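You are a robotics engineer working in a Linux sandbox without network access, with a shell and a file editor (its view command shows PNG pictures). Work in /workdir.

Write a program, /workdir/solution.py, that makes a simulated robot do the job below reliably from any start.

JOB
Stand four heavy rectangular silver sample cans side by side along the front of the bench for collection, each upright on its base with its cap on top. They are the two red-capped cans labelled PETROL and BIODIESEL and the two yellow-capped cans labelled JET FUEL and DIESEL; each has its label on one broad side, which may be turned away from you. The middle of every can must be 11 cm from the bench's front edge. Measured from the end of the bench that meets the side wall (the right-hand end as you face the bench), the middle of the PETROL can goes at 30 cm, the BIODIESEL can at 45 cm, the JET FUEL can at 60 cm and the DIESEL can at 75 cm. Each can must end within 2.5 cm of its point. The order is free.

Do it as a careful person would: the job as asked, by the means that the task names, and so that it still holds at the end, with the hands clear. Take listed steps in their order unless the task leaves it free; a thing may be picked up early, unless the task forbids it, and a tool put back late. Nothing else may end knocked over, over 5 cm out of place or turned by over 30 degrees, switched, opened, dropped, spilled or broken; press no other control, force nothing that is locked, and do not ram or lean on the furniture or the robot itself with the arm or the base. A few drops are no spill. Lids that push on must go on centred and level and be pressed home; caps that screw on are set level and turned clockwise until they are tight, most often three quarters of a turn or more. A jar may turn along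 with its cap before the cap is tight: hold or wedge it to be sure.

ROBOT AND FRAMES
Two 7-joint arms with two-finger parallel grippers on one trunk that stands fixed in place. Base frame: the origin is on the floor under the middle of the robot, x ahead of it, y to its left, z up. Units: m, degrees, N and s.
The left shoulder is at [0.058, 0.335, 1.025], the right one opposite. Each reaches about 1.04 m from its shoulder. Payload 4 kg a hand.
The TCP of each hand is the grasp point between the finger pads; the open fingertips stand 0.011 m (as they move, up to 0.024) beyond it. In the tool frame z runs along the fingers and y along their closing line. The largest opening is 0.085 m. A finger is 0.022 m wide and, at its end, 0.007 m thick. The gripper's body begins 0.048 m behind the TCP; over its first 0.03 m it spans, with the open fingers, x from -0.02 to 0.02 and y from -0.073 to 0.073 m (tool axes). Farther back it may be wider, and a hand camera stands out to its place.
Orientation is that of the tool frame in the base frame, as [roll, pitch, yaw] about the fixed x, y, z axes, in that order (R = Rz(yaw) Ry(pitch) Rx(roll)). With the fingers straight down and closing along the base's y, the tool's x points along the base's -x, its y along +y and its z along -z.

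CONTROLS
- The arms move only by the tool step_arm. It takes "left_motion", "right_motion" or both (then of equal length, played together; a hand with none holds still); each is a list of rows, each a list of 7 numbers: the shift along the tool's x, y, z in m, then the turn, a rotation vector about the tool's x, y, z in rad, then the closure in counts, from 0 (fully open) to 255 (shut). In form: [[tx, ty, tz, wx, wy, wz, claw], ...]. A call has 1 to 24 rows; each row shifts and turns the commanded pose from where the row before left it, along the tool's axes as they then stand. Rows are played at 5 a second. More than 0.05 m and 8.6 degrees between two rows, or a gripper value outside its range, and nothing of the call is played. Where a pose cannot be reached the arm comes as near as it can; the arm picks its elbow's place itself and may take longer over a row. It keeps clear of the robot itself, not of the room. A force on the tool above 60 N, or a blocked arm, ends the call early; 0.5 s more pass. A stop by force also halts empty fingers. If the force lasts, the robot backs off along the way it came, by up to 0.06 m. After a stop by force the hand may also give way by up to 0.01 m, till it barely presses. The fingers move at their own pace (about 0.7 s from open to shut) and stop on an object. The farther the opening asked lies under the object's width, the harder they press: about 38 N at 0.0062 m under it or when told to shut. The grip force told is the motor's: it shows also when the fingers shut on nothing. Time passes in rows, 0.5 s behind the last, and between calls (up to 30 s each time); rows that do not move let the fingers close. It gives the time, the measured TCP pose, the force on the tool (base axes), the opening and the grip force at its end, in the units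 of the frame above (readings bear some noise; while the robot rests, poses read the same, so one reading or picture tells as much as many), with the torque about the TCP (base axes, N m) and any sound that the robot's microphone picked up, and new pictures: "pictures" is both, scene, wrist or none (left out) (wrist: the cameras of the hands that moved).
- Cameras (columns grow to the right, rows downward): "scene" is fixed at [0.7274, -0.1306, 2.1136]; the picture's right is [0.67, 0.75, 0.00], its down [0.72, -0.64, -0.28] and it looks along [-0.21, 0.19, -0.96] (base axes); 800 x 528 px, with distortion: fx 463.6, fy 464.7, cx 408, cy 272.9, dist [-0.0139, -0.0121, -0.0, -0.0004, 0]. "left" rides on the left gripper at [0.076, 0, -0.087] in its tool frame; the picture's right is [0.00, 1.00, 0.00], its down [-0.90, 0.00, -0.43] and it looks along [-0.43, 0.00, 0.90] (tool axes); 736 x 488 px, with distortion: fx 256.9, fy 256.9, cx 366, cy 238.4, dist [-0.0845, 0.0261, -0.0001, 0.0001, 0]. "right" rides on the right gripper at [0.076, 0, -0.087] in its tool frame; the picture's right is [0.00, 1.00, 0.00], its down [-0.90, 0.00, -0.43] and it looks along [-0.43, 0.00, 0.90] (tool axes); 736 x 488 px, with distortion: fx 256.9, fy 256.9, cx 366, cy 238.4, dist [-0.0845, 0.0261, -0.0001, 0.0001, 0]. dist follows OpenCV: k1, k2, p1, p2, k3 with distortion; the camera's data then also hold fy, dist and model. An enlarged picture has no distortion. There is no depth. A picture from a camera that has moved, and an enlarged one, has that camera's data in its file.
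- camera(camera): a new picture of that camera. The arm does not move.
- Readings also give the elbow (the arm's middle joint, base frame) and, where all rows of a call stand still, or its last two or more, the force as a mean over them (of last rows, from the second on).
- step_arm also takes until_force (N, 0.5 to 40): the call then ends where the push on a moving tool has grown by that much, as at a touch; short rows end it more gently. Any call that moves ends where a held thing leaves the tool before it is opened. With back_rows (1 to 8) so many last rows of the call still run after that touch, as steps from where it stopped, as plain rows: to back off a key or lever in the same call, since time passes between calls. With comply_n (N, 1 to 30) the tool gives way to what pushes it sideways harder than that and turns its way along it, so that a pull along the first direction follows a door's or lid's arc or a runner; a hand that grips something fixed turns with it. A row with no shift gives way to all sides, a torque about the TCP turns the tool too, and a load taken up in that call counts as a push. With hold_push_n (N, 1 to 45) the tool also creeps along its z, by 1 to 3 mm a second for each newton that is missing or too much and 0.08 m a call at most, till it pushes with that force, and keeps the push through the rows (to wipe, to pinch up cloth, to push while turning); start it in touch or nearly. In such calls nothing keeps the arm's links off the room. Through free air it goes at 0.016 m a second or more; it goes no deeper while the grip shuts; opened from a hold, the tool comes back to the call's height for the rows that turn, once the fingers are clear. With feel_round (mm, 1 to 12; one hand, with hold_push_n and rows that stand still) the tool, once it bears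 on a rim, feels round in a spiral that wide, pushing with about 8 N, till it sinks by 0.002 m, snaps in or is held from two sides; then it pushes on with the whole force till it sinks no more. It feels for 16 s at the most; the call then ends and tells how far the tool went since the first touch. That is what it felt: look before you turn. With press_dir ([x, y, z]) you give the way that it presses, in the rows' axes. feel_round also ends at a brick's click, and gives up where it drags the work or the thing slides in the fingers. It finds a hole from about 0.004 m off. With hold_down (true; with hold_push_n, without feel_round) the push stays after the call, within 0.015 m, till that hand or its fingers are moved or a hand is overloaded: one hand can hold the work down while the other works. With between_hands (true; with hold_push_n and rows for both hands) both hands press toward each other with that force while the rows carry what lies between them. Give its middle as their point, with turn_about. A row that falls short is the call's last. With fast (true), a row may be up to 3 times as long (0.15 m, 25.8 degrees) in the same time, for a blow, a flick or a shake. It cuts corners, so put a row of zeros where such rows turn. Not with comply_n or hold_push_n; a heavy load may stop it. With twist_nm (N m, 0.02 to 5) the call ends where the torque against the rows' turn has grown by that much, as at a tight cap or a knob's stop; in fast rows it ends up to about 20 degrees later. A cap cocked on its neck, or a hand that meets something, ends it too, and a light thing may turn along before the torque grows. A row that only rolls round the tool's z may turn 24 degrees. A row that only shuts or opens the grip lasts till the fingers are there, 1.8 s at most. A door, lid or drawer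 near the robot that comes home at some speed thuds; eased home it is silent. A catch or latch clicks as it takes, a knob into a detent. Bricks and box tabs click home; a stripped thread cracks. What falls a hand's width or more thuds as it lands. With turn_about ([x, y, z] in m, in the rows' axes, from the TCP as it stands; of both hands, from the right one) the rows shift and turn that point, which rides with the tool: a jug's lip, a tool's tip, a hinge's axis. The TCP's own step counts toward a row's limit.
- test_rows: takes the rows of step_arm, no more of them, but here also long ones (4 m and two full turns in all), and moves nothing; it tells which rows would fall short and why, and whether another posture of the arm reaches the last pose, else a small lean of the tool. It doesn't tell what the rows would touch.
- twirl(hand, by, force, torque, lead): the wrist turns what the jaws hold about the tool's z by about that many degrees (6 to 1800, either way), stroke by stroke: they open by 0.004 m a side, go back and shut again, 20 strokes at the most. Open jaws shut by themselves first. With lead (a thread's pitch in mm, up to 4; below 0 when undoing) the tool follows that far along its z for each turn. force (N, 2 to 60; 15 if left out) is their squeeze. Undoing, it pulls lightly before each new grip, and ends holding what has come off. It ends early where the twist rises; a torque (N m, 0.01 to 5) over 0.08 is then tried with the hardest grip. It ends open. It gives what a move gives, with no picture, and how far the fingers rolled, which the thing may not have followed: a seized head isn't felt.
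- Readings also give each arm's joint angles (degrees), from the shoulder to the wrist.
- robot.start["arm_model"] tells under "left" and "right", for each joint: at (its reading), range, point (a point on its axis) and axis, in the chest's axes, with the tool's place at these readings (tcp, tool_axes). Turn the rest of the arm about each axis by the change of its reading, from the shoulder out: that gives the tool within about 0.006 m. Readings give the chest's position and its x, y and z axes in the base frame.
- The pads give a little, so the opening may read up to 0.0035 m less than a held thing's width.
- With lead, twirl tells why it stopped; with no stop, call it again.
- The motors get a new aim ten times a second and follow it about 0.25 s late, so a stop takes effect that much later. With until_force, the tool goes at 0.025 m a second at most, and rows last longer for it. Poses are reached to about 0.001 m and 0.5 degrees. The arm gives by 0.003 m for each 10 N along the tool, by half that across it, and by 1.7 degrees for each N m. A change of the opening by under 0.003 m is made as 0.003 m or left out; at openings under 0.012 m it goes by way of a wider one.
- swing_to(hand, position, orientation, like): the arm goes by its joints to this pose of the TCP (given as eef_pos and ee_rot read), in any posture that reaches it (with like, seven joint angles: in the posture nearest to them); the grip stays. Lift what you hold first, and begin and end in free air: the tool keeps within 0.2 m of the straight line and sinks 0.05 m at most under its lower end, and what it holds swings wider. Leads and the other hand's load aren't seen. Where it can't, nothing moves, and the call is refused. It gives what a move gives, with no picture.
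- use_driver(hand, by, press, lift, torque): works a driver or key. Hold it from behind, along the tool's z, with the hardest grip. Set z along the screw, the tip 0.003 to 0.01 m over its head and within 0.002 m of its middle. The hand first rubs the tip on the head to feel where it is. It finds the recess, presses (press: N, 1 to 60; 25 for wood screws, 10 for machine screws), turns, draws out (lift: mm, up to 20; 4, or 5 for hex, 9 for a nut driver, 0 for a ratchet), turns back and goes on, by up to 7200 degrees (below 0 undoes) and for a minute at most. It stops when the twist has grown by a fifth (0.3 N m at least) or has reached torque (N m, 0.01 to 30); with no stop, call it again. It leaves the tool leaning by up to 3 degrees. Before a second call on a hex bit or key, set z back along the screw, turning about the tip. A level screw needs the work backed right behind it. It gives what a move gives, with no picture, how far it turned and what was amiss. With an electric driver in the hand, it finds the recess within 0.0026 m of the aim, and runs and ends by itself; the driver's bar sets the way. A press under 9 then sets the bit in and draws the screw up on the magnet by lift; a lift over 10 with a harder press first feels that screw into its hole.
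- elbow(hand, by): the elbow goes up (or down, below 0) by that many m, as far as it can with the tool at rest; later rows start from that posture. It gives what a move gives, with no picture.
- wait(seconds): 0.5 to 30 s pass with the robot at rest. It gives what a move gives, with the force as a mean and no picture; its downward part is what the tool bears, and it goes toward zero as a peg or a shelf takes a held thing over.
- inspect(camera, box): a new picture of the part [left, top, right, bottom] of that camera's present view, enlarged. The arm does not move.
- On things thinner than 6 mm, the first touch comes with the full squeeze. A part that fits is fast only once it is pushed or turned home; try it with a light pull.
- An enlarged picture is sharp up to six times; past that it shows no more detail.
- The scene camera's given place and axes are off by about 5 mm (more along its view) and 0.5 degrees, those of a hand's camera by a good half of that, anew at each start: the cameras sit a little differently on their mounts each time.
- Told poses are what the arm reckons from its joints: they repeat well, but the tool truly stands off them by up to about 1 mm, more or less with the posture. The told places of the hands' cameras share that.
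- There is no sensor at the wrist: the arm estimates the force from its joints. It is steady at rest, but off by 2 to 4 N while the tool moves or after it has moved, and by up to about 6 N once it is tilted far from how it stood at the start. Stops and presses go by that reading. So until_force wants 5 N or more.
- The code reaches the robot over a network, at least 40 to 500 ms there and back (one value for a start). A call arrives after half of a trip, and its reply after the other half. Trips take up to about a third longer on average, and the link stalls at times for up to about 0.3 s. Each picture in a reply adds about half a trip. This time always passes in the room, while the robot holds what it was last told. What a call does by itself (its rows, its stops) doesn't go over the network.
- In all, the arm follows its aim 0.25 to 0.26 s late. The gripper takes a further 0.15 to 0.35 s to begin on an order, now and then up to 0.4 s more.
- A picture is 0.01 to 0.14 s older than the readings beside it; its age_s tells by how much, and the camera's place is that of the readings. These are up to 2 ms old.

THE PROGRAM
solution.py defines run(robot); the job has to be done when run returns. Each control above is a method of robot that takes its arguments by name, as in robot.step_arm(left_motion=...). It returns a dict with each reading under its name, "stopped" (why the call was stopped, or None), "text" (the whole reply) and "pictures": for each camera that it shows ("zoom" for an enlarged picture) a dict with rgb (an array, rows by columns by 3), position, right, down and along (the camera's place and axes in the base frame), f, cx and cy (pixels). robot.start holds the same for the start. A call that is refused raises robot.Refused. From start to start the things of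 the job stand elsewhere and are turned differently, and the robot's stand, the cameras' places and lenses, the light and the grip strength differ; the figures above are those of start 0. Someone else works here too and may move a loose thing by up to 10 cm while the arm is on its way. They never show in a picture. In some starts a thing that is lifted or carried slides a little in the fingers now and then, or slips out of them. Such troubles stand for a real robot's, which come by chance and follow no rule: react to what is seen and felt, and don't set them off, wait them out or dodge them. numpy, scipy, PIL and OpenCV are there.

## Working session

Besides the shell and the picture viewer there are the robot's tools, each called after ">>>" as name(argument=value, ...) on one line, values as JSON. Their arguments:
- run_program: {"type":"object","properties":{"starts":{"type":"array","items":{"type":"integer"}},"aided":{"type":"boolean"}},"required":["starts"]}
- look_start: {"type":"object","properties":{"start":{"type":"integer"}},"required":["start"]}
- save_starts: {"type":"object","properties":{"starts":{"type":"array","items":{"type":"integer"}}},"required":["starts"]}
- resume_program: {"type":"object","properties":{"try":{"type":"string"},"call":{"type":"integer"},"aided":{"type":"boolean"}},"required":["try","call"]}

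Start 0 reads:
clock: 0.0
left_eef_pos: [0.3091, 0.5757, 1.2032]
left_ee_rot: [180.0, -0.1, -180.0]
left_contact_force: [0.0, 0.0, 0.0]
left_ft_torque: [0.0, 0.0, 0.0]
left_grip_width: 0.0851
left_grip_force: 0.1
left_joint angles: [-23.6, 5.7, 24.9, 72.0, -2.4, 102.9, -132.2]
left_elbow: [0.099, 0.3529, 1.4431]
right_eef_pos: [0.3462, -0.147, 1.2036]
right_ee_rot: [180.0, 0.0, -180.0]
right_contact_force: [0.0, 0.0, 0.0]
right_ft_torque: [0.0, 0.0, 0.0]
right_grip_width: 0.0851
right_grip_force: 0.1
right_joint angles: [32.0, 4.5, -0.4, 72.8, 0.0, 102.6, 147.6]
right_elbow: [0.091, -0.317, 1.444]
chest position: [0.0, 0.0001, 1.0247]
chest axes: [[1.0, -0.0002, 0.0], [0.0002, 1.0, 0.0], [0.0, 0.0, 1.0]]
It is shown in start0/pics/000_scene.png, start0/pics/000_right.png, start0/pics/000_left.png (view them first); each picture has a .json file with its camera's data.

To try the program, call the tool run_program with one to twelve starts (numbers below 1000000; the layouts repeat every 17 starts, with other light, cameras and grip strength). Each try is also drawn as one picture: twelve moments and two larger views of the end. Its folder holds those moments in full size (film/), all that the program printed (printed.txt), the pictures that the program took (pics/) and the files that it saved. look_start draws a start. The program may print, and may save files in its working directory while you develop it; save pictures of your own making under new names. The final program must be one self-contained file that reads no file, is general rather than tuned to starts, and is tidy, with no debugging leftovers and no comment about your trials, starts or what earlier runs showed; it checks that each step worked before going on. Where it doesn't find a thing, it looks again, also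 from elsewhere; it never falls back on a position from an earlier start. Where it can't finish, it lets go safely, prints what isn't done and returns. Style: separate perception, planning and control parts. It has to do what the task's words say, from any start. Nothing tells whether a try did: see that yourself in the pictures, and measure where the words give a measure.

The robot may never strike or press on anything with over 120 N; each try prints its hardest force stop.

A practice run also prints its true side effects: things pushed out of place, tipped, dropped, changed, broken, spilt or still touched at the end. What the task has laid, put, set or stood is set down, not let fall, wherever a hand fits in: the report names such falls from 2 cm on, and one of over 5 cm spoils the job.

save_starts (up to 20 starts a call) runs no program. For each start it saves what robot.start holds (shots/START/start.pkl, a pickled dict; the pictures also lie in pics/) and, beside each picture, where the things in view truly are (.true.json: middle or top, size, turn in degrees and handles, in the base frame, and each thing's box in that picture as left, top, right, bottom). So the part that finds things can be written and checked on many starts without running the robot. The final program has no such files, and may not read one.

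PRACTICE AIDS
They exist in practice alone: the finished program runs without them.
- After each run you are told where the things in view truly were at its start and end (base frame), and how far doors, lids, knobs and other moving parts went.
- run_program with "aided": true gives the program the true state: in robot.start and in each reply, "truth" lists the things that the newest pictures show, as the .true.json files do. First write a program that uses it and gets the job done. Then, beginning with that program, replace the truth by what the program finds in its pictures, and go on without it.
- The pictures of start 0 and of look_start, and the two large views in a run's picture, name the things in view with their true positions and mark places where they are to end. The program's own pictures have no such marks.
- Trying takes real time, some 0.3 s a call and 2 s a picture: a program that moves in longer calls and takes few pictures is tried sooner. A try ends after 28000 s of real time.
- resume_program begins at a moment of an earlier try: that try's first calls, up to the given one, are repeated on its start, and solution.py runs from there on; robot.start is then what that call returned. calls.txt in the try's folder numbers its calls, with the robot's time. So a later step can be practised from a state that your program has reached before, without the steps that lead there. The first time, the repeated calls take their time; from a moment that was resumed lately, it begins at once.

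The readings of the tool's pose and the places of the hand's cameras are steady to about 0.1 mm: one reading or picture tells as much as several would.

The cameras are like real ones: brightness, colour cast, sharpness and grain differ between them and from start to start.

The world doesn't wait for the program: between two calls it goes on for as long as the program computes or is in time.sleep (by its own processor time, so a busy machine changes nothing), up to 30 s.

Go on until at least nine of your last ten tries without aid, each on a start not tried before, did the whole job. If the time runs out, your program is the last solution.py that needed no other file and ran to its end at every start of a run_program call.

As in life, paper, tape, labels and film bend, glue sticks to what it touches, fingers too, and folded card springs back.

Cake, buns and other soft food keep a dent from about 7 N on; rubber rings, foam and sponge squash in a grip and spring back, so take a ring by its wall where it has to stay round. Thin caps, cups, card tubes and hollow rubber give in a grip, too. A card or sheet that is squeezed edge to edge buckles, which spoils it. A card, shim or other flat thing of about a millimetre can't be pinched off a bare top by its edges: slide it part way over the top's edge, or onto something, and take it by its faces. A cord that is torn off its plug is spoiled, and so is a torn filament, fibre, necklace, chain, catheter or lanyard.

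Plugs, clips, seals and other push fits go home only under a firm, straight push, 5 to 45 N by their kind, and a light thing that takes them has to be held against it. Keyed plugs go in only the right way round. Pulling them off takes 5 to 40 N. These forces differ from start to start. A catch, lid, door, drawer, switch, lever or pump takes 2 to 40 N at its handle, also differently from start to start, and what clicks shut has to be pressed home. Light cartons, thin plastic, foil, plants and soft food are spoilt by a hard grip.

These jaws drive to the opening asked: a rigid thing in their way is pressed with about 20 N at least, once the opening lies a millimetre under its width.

```bash
cd /workdir; ls -laR . | head -50; for f in start0/pics/*.json; do echo $f; cat $f; echo; done; nproc; free -g; python3 -V; pip list 2>/dev/null
```

```text
.:
total 16
drwxr-xr-x  4 agent agent 4096 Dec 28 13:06 .
drwxr-xr-x 22 root  root  4096 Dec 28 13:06 ..
drwxr-xr-x  2 agent agent 4096 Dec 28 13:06 pics
drwxr-xr-x  3 agent agent 4096 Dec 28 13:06 start0

./pics:
total 8
drwxr-xr-x 2 agent agent 4096 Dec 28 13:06 .
drwxr-xr-x 4 agent agent 4096 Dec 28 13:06 ..

./start0:
total 12
drwxr-xr-x 3 agent agent 4096 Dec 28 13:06 .
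drwxr-xr-x 4 agent agent 4096 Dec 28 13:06 ..
drwxr-xr-x 2 agent agent 4096 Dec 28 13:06 pics

./start0/pics:
total 1360
drwxr-xr-x 2 agent agent   4096 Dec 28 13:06 .
drwxr-xr-x 3 agent agent   4096 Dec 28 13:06 ..
-rw-r--r-- 1 agent agent    274 Jan  1  1970 000_left.json
-rw-r--r-- 1 agent agent 376593 Jan  1  1970 000_left.png
-rw-r--r-- 1 agent agent    274 Jan  1  1970 000_right.json
-rw-r--r-- 1 agent agent 443432 Jan  1  1970 000_right.png
-rw-r--r-- 1 agent agent    276 Jan  1  1970 000_scene.json
-rw-r--r-- 1 agent agent 547762 Jan  1  1970 000_scene.png
start0/pics/000_left.json
{"position": [0.2328, 0.5752, 1.2905], "right": [0.0001, 1.0, -0.0006], "down": [0.9031, 0.0002, 0.4295], "along": [0.4295, -0.0005, -0.9031], "f": 256.9, "cx": 366.0, "cy": 238.4, "fy": 256.9, "dist": [-0.0845, 0.0261, -0.0001, 0.0001, 0], "model": "radial", "age_s": 0.04}
start0/pics/000_right.json
{"position": [0.2704, -0.1463, 1.2906], "right": [0.0001, 1.0, -0.0001], "down": [0.9024, -0.0, 0.4308], "along": [0.4308, -0.0001, -0.9024], "f": 256.9, "cx": 366.0, "cy": 238.4, "fy": 256.9, "dist": [-0.0845, 0.0261, -0.0001, 0.0001, 0], "model": "radial", "age_s": 0.041}
start0/pics/000_scene.json
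{"position": [0.7274, -0.1306, 2.1136], "right": [0.6651, 0.7468, 0.0], "down": [0.7159, -0.6376, -0.2844], "along": [-0.2124, 0.1892, -0.9587], "f": 463.6, "cx": 408.0, "cy": 272.9, "fy": 464.7, "dist": [-0.0139, -0.0121, -0.0, -0.0004, 0], "model": "radial", "age_s": 0.025}
2
               total        used        free      shared  buff/cache   available
Mem:               3           0           3           0           0           3
Swap:              0           0           0
Python 3.13.15
```

View /workdir/start0/pics/000_scene.png

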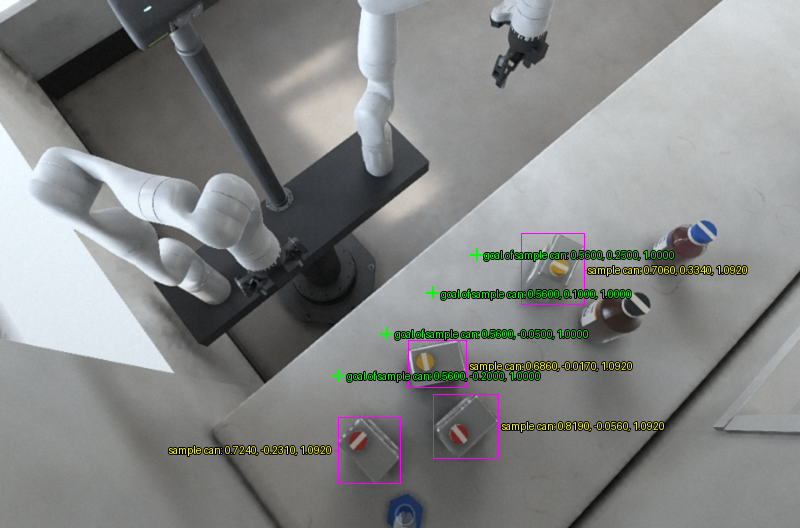

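View /workdir/start0/pics/000_right.png

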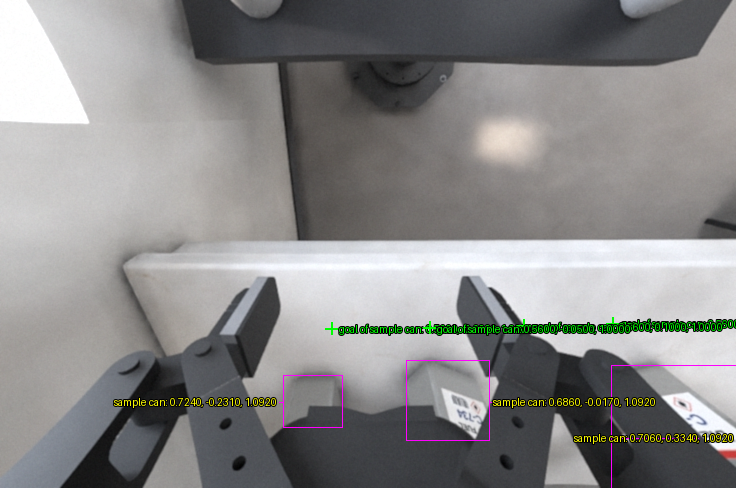

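View /workdir/start0/pics/000_left.png

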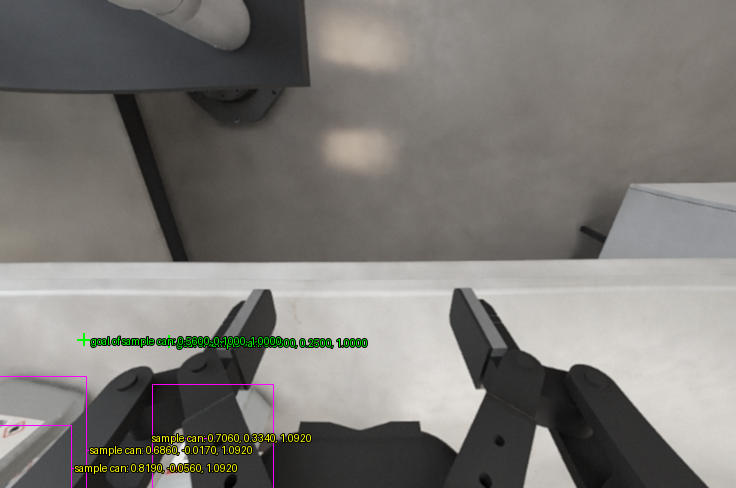

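>>> save_starts(starts=[0,1,2,3,4,5,6,7,8,9,10,11,12,13,14,15,16])

```text
shots/0: start.pkl, pics/000_scene.true.json, pics/000_right.true.json, pics/000_left.true.json
shots/1: start.pkl, pics/000_scene.true.json, pics/000_right.true.json, pics/000_left.true.json
shots/2: start.pkl, pics/000_scene.true.json, pics/000_right.true.json, pics/000_left.true.json
shots/3: start.pkl, pics/000_scene.true.json, pics/000_right.true.json, pics/000_left.true.json
shots/4: start.pkl, pics/000_scene.true.json, pics/000_right.true.json, pics/000_left.true.json
shots/5: start.pkl, pics/000_scene.true.json, pics/000_right.true.json, pics/000_left.true.json
shots/6: start.pkl, pics/000_scene.true.json, pics/000_right.true.json, pics/000_left.true.json
shots/7: start.pkl, pics/000_scene.true.json, pics/000_right.true.json, pics/000_left.true.json
shots/8: start.pkl, pics/000_scene.true.json, pics/000_right.true.json, pics/000_left.true.json
shots/9: start.pkl, pics/000_scene.true.json, pics/000_right.true.json, pics/000_left.true.json
shots/10: start.pkl, pics/000_scene.true.json, pics/000_right.true.json, pics/000_left.true.json
shots/11: start.pkl, pics/000_scene.true.json, pics/000_right.true.json, pics/000_left.true.json
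shots/12: start.pkl, pics/000_scene.true.json, pics/000_right.true.json, pics/000_left.true.json
shots/13: start.pkl, pics/000_scene.true.json, pics/000_right.true.json, pics/000_left.true.json
shots/14: start.pkl, pics/000_scene.true.json, pics/000_right.true.json, pics/000_left.true.json
shots/15: start.pkl, pics/000_scene.true.json, pics/000_right.true.json, pics/000_left.true.json
shots/16: start.pkl, pics/000_scene.true.json, pics/000_right.true.json, pics/000_left.true.json
```

```bash
cd /workdir; ls shots/0 shots/0/pics; cat shots/0/pics/000_scene.true.json; python3 -c "
import pickle,pprint,numpy as np
s=pickle.load(open('shots/0/start.pkl','rb'))
for k,v in s.items():
    if k=='pictures':
        for c,p in v.items(): print(c,{a:(b if a!='rgb' else b.shape) for a,b in p.items()})
    else: print(k,':',v)
import cv2,scipy,PIL;print(cv2.__version__,scipy.__version__,np.__version__,PIL.__version__)
"; fc-list | head; python3 -c "import matplotlib"; which gcc tesseract
```

```text
shots/0:
pics
start.pkl

shots/0/pics:
000_left.json
000_left.png
000_left.true.json
000_right.json
000_right.png
000_right.true.json
000_scene.json
000_scene.png
000_scene.true.json
{"time_s": 0.0, "things": [{"name": "sample can", "centre": [0.706, 0.334, 1.092], "size": [0.11, 0.07, 0.185], "yaw": -70.0, "tilt": 0, "foot_top_z": [1.0, 1.185], "box": [521, 233, 584, 304]}, {"name": "sample can", "centre": [0.724, -0.231, 1.092], "size": [0.11, 0.07, 0.185], "yaw": -175.0, "tilt": 0, "foot_top_z": [1.0, 1.185], "box": [338, 417, 400, 483]}, {"name": "sample can", "centre": [0.686, -0.017, 1.092], "size": [0.11, 0.07, 0.185], "yaw": -120.0, "tilt": 0, "foot_top_z": [1.0, 1.185], "box": [408, 340, 466, 387]}, {"name": "sample can", "centre": [0.819, -0.056, 1.092], "size": [0.11, 0.07,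 0.185], "yaw": -92.0, "tilt": 0, "foot_top_z": [1.0, 1.185], "box": [433, 394, 498, 458]}]}stopped : None
text : clock: 0.0
left_eef_pos: [0.3091, 0.5757, 1.2032]
left_ee_rot: [180.0, -0.1, -180.0]
left_contact_force: [0.0, 0.0, 0.0]
left_ft_torque: [0.0, 0.0, 0.0]
left_grip_width: 0.0851
left_grip_force: 0.1
left_joint angles: [-23.6, 5.7, 24.9, 72.0, -2.4, 102.9, -132.2]
left_elbow: [0.099, 0.3529, 1.4431]
right_eef_pos: [0.3462, -0.147, 1.2036]
right_ee_rot: [180.0, 0.0, -180.0]
right_contact_force: [0.0, 0.0, 0.0]
right_ft_torque: [0.0, 0.0, 0.0]
right_grip_width: 0.0851
right_grip_force: 0.1
right_joint angles: [32.0, 4.5, -0.4, 72.8, 0.0, 102.6, 147.6]
right_elbow: [0.091, -0.317, 1.444]
chest position: [0.0, 0.0001, 1.0247]
chest axes: [[1.0, -0.0002, 0.0], [0.0002, 1.0, 0.0], [0.0, 0.0, 1.0]]
clock : 0.0
left_eef_pos : [0.3091, 0.5757, 1.2032]
left_ee_rot : [180.0, -0.1, -180.0]
left_contact_force : [0.0, 0.0, 0.0]
left_ft_torque : [0.0, 0.0, 0.0]
left_grip_width : 0.0851
left_grip_force : 0.1
left_joint angles : [-23.6, 5.7, 24.9, 72.0, -2.4, 102.9, -132.2]
left_elbow : [0.099, 0.3529, 1.4431]
right_eef_pos : [0.3462, -0.147, 1.2036]
right_ee_rot : [180.0, 0.0, -180.0]
right_contact_force : [0.0, 0.0, 0.0]
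right_ft_torque : [0.0, 0.0, 0.0]
right_grip_width : 0.0851
right_grip_force : 0.1
right_joint angles : [32.0, 4.5, -0.4, 72.8, 0.0, 102.6, 147.6]
right_elbow : [0.091, -0.317, 1.444]
chest position : [0.0, 0.0001, 1.0247]
chest axes : [[1.0, -0.0002, 0.0], [0.0002, 1.0, 0.0], [0.0, 0.0, 1.0]]
scene {'position': array([ 0.7274, -0.1306,  2.1136]), 'right': array([0.6651, 0.7468, 0.    ]), 'down': array([ 0.7159, -0.6376, -0.2844]), 'along': array([-0.2124,  0.1892, -0.9587]), 'f': 463.6, 'cx': 408.0, 'cy': 272.9, 'fy': 464.7, 'dist': array([-0.0139, -0.0121, -0.    , -0.0004,  0.    ]), 'model': 'radial', 'age_s': 0.025, 'rgb': (528, 800, 3)}
right {'position': array([ 0.2704, -0.1463,  1.2906]), 'right': array([ 1.e-04,  1.e+00, -1.e-04]), 'down': array([ 0.9024, -0.    ,  0.4308]), 'along': array([ 4.308e-01, -1.000e-04, -9.024e-01]), 'f': 256.9, 'cx': 366.0, 'cy': 238.4, 'fy': 256.9, 'dist': array([-0.0845,  0.0261, -0.0001,  0.0001,  0.    ]), 'model': 'radial', 'age_s': 0.041, 'rgb': (488, 736, 3)}
left {'position': array([0.2328, 0.5752, 1.2905]), 'right': array([ 1.e-04,  1.e+00, -6.e-04]), 'down': array([9.031e-01, 2.000e-04, 4.295e-01]), 'along': array([ 4.295e-01, -5.000e-04, -9.031e-01]), 'f': 256.9, 'cx': 366.0, 'cy': 238.4, 'fy': 256.9, 'dist': array([-0.0845,  0.0261, -0.0001,  0.0001,  0.    ]), 'model': 'radial', 'age_s': 0.04, 'rgb': (488, 736, 3)}
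arm_model : {'left': {'at': [-23.58, 5.72, 24.86, 71.98, -2.44, 102.87, -132.24], 'range': [[-175.0, 175.0], [-126.0, 126.0], [-175.0, 175.0], [2.0, 145.0], [-175.0, 175.0], [-117.0, 117.0], [-175.0, 175.0]], 'point': [[0.06, 0.33, -0.1284], [0.0579, 0.3349, 0.0], [0.0745, 0.3492, 0.2093], [0.0985, 0.3533, 0.4184], [0.2398, 0.4996, 0.4644], [0.3093, 0.576, 0.4879], [0.3093, 0.5758, 0.3204]], 'axis': [[0.0, 0.0, -1.0], [-0.4, 0.9165, 0.0], [0.0913, 0.0399, 0.995], [-0.7464, 0.6642, 0.0419], [0.6552, 0.7222, 0.2218], [-0.7407, 0.6718, 0.0004], [-0.0009, -0.0003, -1.0]], 'slides': [False, False, False, False, False, False, False], 'tcp': [0.3092, 0.5758, 0.1784], 'tool_axes': [[-1.0, -0.0006, 0.0009], [-0.0006, 1.0, -0.0004], [-0.0009, -0.0003, -1.0]]}, 'right': {'at': [32.04, 4.51, -0.38, 72.85, 0.03, 102.63, 147.6], 'range': [[-175.0, 175.0], [-126.0, 126.0], [-175.0, 175.0], [2.0, 145.0], [-175.0, 175.0], [-117.0, 117.0], [-175.0, 175.0]], 'point': [[0.06, -0.33, -0.1284], [0.0629, -0.3346, 0.0], [0.0802, -0.3312, 0.2097], [0.0908, -0.317, 0.4195], [0.2591, -0.2026, 0.4651], [0.3463, -0.1471, 0.4883], [0.3462, -0.1469, 0.3208]], 'axis': [[0.0, 0.0, 1.0], [-0.5306, 0.8477, 0.0], [-0.0666, -0.0417, -0.9969], [-0.5362, 0.8441, 0.0005], [-0.8237, -0.5231, -0.219], [-0.5361, 0.8442, 0.0], [-0.0003, -0.0002, 1.0]], 'slides': [False, False, False, False, False, False, False], 'tcp': [0.3463, -0.1469, 0.1788], 'tool_axes': [[-1.0, -0.0004, -0.0003], [-0.0004, 1.0, 0.0002], [0.0003, 0.0002, -1.0]]}}
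4.12.0 1.16.1 2.3.5 12.3.0bash: fc-list: command not found
Traceback (most recent call last):
  File "<string>", line 1, in <module>
    import matplotlib
ModuleNotFoundError: No module named 'matplotlib'
which: no gcc in (/usr/local/sbin:/usr/local/bin:/usr/sbin:/usr/bin:/sbin:/bin)
which: no tesseract in (/usr/local/sbin:/usr/local/bin:/usr/sbin:/usr/bin:/sbin:/bin)
```

```bash
cd /workdir; python3 -c "
import json,pickle,cv2,numpy as np
for i in range(17):
    t=json.load(open(f'shots/{i}/pics/000_scene.true.json'))
    s=pickle.load(open(f'shots/{i}/start.pkl','rb'))
    p=s['pictures']['scene']
    print(i,p['position'],p['along'],p['f'],p['rgb'].shape,s['left_eef_pos'],s['right_eef_pos'],s['chest position'],s['pictures']['right']['f'],s['pictures']['right']['rgb'].shape)
    for x in t['things']: print('    ',x['name'],x['centre'],x['size'],x['yaw'],x['tilt'],x['foot_top_z'])
ims=[pickle.load(open(f'shots/{i}/start.pkl','rb'))['pictures']['scene']['rgb'] for i in range(17)]
import os;os.makedirs('dev',exist_ok=True)
for k in range(5):
    g=[cv2.resize(im,(800,528)) for im in ims[4*k:4*k+4]]
    while len(g)<4:g.append(g[0]*0)
    cv2.imwrite(f'dev/m{k}.png',np.vstack([np.hstack(g[:2]),np.hstack(g[2:])])[...,::-1])
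"
```

```text
0 [ 0.7274 -0.1306  2.1136] [-0.2124  0.1892 -0.9587] 463.6 (528, 800, 3) [0.3091, 0.5757, 1.2032] [0.3462, -0.147, 1.2036] [0.0, 0.0001, 1.0247] 256.9 (488, 736, 3)
     sample can [0.706, 0.334, 1.092] [0.11, 0.07, 0.185] -70.0 0 [1.0, 1.185]
     sample can [0.724, -0.231, 1.092] [0.11, 0.07, 0.185] -175.0 0 [1.0, 1.185]
     sample can [0.686, -0.017, 1.092] [0.11, 0.07, 0.185] -120.0 0 [1.0, 1.185]
     sample can [0.819, -0.056, 1.092] [0.11, 0.07, 0.185] -92.0 0 [1.0, 1.185]
1 [ 0.4537 -0.0988  2.109 ] [ 0.1085  0.1181 -0.9871] 532.8 (528, 800, 3) [0.3113, 0.573, 1.2039] [0.3588, -0.1107, 1.2034] [0.0, 0.0, 1.0248] 256.9 (488, 736, 3)
     sample can [0.673, 0.307, 1.092] [0.11, 0.07, 0.185] -70.0 0 [1.0, 1.185]
     sample can [0.704, -0.166, 1.092] [0.11, 0.07, 0.185] -175.0 0 [1.0, 1.185]
     sample can [0.663, -0.002, 1.092] [0.11, 0.07, 0.185] -120.0 0 [1.0, 1.185]
     sample can [0.787, 0.025, 1.092] [0.11, 0.07, 0.185] -92.0 0 [1.0, 1.185]
2 [0.6697 0.1134 2.1602] [-0.1294 -0.0205 -0.9914] 643.1 (528, 800, 3) [0.3399, 0.5405, 1.2039] [0.3258, -0.1881, 1.2033] [-0.0001, 0.0001, 1.0248] 256.9 (488, 736, 3)
     sample can [0.694, 0.163, 1.092] [0.11, 0.07, 0.185] -70.0 0 [1.0, 1.185]
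     sample can [0.711, -0.288, 1.092] [0.11, 0.07, 0.185] -175.0 0 [1.0, 1.185]
     sample can [0.687, -0.063, 1.092] [0.11, 0.07, 0.185] -120.0 0 [1.0, 1.185]
     sample can [0.826, -0.077, 1.092] [0.11, 0.07, 0.185] -92.0 0 [1.0, 1.185]
3 [0.7554 0.1707 2.1831] [-0.2214 -0.0474 -0.974 ] 615.1 (528, 800, 3) [0.3153, 0.5685, 1.2029] [0.3566, -0.121, 1.2041] [-0.0, 0.0001, 1.0248] 256.9 (488, 736, 3)
     sample can [0.704, 0.368, 1.092] [0.11, 0.07, 0.185] -70.0 0 [1.0, 1.185]
     sample can [0.727, -0.195, 1.092] [0.11, 0.07, 0.185] -175.0 0 [1.0, 1.185]
     sample can [0.721, 0.048, 1.092] [0.11, 0.07, 0.185] -120.0 0 [1.0, 1.185]
     sample can [0.856, 0.062, 1.092] [0.11, 0.07, 0.185] -92.0 0 [1.0, 1.185]
4 [0.4141 0.4254 2.0841] [ 0.0717 -0.4061 -0.911 ] 555.1 (528, 800, 3) [0.3286, 0.5541, 1.2035] [0.3255, -0.1876, 1.2032] [0.0002, -0.0001, 1.0248] 256.9 (488, 736, 3)
     sample can [0.557, 0.322, 1.092] [0.11, 0.07, 0.185] -70.0 0 [1.0, 1.185]
     sample can [0.554, -0.218, 1.092] [0.11, 0.07, 0.185] -175.0 0 [1.0, 1.185]
     sample can [0.577, -0.033, 1.092] [0.11, 0.07, 0.185] -120.0 0 [1.0, 1.185]
     sample can [0.711, -0.052, 1.092] [0.11, 0.07, 0.185] -92.0 0 [1.0, 1.185]
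     measuring cylinder [0.703, -0.271, 1.12] [0.084, 0.084, 0.24] -82.0 0 [1.0, 1.24]
5 [0.8458 0.1028 1.9977] [-0.3487 -0.0852 -0.9333] 604.5 (528, 800, 3) [0.3314, 0.1789, 1.2035] [0.3503, -0.1361, 1.2037] [-0.0002, -0.0, 1.0248] 256.9 (488, 736, 3)
     sample can [0.7, 0.237, 1.092] [0.11, 0.07, 0.185] -70.0 0 [1.0, 1.185]
     sample can [0.704, -0.139, 1.092] [0.11, 0.07, 0.185] -175.0 0 [1.0, 1.185]
     sample can [0.651, -0.012, 1.092] [0.11, 0.07, 0.185] -120.0 0 [1.0, 1.185]
     sample can [0.814, 0.021, 1.092] [0.11, 0.07, 0.185] -92.0 0 [1.0, 1.185]
6 [0.6933 0.0521 2.1599] [-0.1074  0.0101 -0.9942] 639.9 (528, 800, 3) [0.3417, 0.5369, 1.2035] [0.312, -0.2105, 1.2033] [0.0, 0.0, 1.0249] 256.9 (488, 736, 3)
     sample can [0.706, 0.144, 1.092] [0.11, 0.07, 0.185] -70.0 0 [1.0, 1.185]
     sample can [0.744, -0.3, 1.092] [0.11, 0.07, 0.185] -175.0 0 [1.0, 1.185]
     sample can [0.714, -0.096, 1.092] [0.11, 0.07, 0.185] -120.0 0 [1.0, 1.185]
     sample can [0.826, -0.088, 1.092] [0.11, 0.07, 0.185] -92.0 0 [1.0, 1.185]
7 [ 0.4539 -0.0555  2.1143] [ 0.0629  0.0932 -0.9937] 644.3 (528, 800, 3) [0.333, 0.5491, 1.203] [0.3151, -0.2048, 1.203] [0.0, -0.0001, 1.0249] 256.9 (488, 736, 3)
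     sample can [0.593, 0.274, 1.092] [0.11, 0.07, 0.185] -70.0 0 [1.0, 1.185]
     sample can [0.613, -0.206, 1.092] [0.11, 0.07, 0.185] -175.0 0 [1.0, 1.185]
     sample can [0.57, -0.049, 1.092] [0.11, 0.07, 0.185] -120.0 0 [1.0, 1.185]
     sample can [0.718, -0.095, 1.092] [0.11, 0.07, 0.185] -92.0 0 [1.0, 1.185]
8 [0.6123 0.0746 2.1448] [-0.2034 -0.0047 -0.9791] 596.7 (528, 800, 3) [0.2963, 0.5887, 1.2034] [0.3652, -0.0883, 1.2034] [0.0001, 0.0001, 1.0247] 256.9 (488, 736, 3)
     sample can [0.538, 0.316, 1.092] [0.11, 0.07, 0.185] -70.0 0 [1.0, 1.185]
     sample can [0.55, -0.244, 1.092] [0.11, 0.07, 0.185] -175.0 0 [1.0, 1.185]
     sample can [0.492, 0.084, 1.092] [0.11, 0.07, 0.185] -120.0 0 [1.0, 1.185]
     sample can [0.704, 0.113, 1.092] [0.11, 0.07, 0.185] -92.0 0 [1.0, 1.185]
     measuring cylinder [0.697, -0.171, 1.12] [0.084, 0.084, 0.24] -82.0 0 [1.0, 1.24]
9 [0.887  0.0859 2.1663] [-0.2806  0.0015 -0.9598] 681.0 (528, 800, 3) [0.3004, 0.5841, 1.2038] [0.3462, -0.1463, 1.2035] [-0.0001, 0.0001, 1.0247] 256.9 (488, 736, 3)
     sample can [0.697, 0.464, 1.092] [0.11, 0.07, 0.185] -70.0 0 [1.0, 1.185]
     sample can [0.688, -0.043, 1.092] [0.11, 0.07, 0.185] -175.0 0 [1.0, 1.185]
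     sample can [0.732, 0.106, 1.092] [0.11, 0.07, 0.185] -120.0 0 [1.0, 1.185]
     sample can [0.861, 0.087, 1.092] [0.11, 0.07, 0.185] -92.0 0 [1.0, 1.185]
10 [0.7486 0.0829 2.0754] [-0.2932 -0.0105 -0.956 ] 632.8 (528, 800, 3) [0.3344, 0.547, 1.2034] [0.3131, -0.2073, 1.2032] [-0.0002, 0.0002, 1.0247] 256.9 (488, 736, 3)
     sample can [0.507, 0.254, 1.092] [0.11, 0.07, 0.185] -70.0 0 [1.0, 1.185]
     sample can [0.499, -0.255, 1.092] [0.11, 0.07, 0.185] -175.0 0 [1.0, 1.185]
     sample can [0.527, -0.032, 1.092] [0.11, 0.07, 0.185] -120.0 0 [1.0, 1.185]
     sample can [0.681, -0.046, 1.092] [0.11, 0.07, 0.185] -92.0 0 [1.0, 1.185]
     measuring cylinder [0.723, -0.271, 1.12] [0.084, 0.084, 0.24] -82.0 0 [1.0, 1.24]
11 [0.7733 0.1778 2.1843] [-0.2195 -0.0756 -0.9727] 633.3 (528, 800, 3) [0.3237, 0.56, 1.2036] [0.3548, -0.1258, 1.2034] [0.0, -0.0001, 1.0249] 256.9 (488, 736, 3)
     sample can [0.766, 0.23, 1.092] [0.11, 0.07, 0.185] -70.0 0 [1.0, 1.185]
     sample can [0.777, -0.285, 1.092] [0.11, 0.07, 0.185] -175.0 0 [1.0, 1.185]
     sample can [0.753, 0.082, 1.092] [0.11, 0.07, 0.185] -120.0 0 [1.0, 1.185]
     sample can [0.883, 0.07, 1.092] [0.11, 0.07, 0.185] -92.0 0 [1.0, 1.185]
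12 [ 0.7561 -0.1587  2.059 ] [-0.3448  0.1755 -0.9221] 603.6 (528, 800, 3) [0.3386, 0.5417, 1.2037] [0.3392, -0.1615, 1.204] [-0.0001, -0.0, 1.0248] 256.9 (488, 736, 3)
     sample can [0.529, 0.198, 1.092] [0.11, 0.07, 0.185] -70.0 0 [1.0, 1.185]
     sample can [0.494, -0.3, 1.092] [0.11, 0.07, 0.185] -175.0 0 [1.0, 1.185]
     sample can [0.511, -0.026, 1.092] [0.11, 0.07, 0.185] -120.0 0 [1.0, 1.185]
     sample can [0.685, -0.048, 1.092] [0.11, 0.07, 0.185] -92.0 0 [1.0, 1.185]
     measuring cylinder [0.704, -0.271, 1.12] [0.084, 0.084, 0.24] -82.0 0 [1.0, 1.24]
13 [0.8611 0.2368 1.9946] [-0.3627 -0.2401 -0.9004] 586.9 (528, 800, 3) [0.3252, 0.1898, 1.2041] [0.364, -0.0949, 1.2035] [0.0, 0.0, 1.0248] 256.9 (488, 736, 3)
     sample can [0.668, 0.245, 1.092] [0.11, 0.07, 0.185] -70.0 0 [1.0, 1.185]
     sample can [0.687, -0.18, 1.092] [0.11, 0.07, 0.185] -175.0 0 [1.0, 1.185]
     sample can [0.69, 0.096, 1.092] [0.11, 0.07, 0.185] -120.0 0 [1.0, 1.185]
     sample can [0.846, 0.101, 1.092] [0.11, 0.07, 0.185] -92.0 0 [1.0, 1.185]
14 [0.856  0.2561 2.1454] [-0.3304 -0.1307 -0.9347] 660.9 (528, 800, 3) [0.325, 0.5587, 1.2033] [0.3522, -0.131, 1.2034] [0.0, -0.0, 1.0246] 256.9 (488, 736, 3)
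     sample can [0.718, 0.173, 1.092] [0.11, 0.07, 0.185] -70.0 0 [1.0, 1.185]
     sample can [0.744, -0.136, 1.092] [0.11, 0.07, 0.185] -175.0 0 [1.0, 1.185]
     sample can [0.742, -0.008, 1.092] [0.11, 0.07, 0.185] -120.0 0 [1.0, 1.185]
     sample can [0.873, 0.029, 1.092] [0.11, 0.07, 0.185] -92.0 0 [1.0, 1.185]
15 [0.6989 0.0788 2.2215] [-0.0946 -0.0409 -0.9947] 483.2 (528, 800, 3) [0.3197, 0.5652, 1.2319] [0.3414, -0.1588, 1.2035] [-0.0002, -0.0001, 1.0246] 256.9 (488, 736, 3)
     sample can [0.691, 0.376, 1.092] [0.11, 0.07, 0.185] -70.0 0 [1.0, 1.185]
     sample can [0.691, -0.099, 1.092] [0.11, 0.07, 0.185] -175.0 0 [1.0, 1.185]
     sample can [0.72, 0.091, 1.092] [0.11, 0.07, 0.185] -120.0 0 [1.0, 1.185]
     sample can [0.889, 0.043, 1.092] [0.11, 0.07, 0.185] -92.0 0 [1.0, 1.185]
16 [0.679  0.1081 2.1975] [-0.0823 -0.0418 -0.9957] 471.1 (528, 800, 3) [0.3186, 0.566, 1.2379] [0.3302, -0.1801, 1.2379] [-0.0002, -0.0001, 1.0248] 256.9 (488, 736, 3)
     sample can [0.759, 0.245, 1.092] [0.11, 0.07, 0.185] -70.0 0 [1.0, 1.185]
     sample can [0.734, -0.17, 1.092] [0.11, 0.07, 0.185] -175.0 0 [1.0, 1.185]
     sample can [0.74, 0.064, 1.092] [0.11, 0.07, 0.185] -120.0 0 [1.0, 1.185]
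     sample can [0.88, 0.079, 1.092] [0.11, 0.07, 0.185] -92.0 0 [1.0, 1.185]
```

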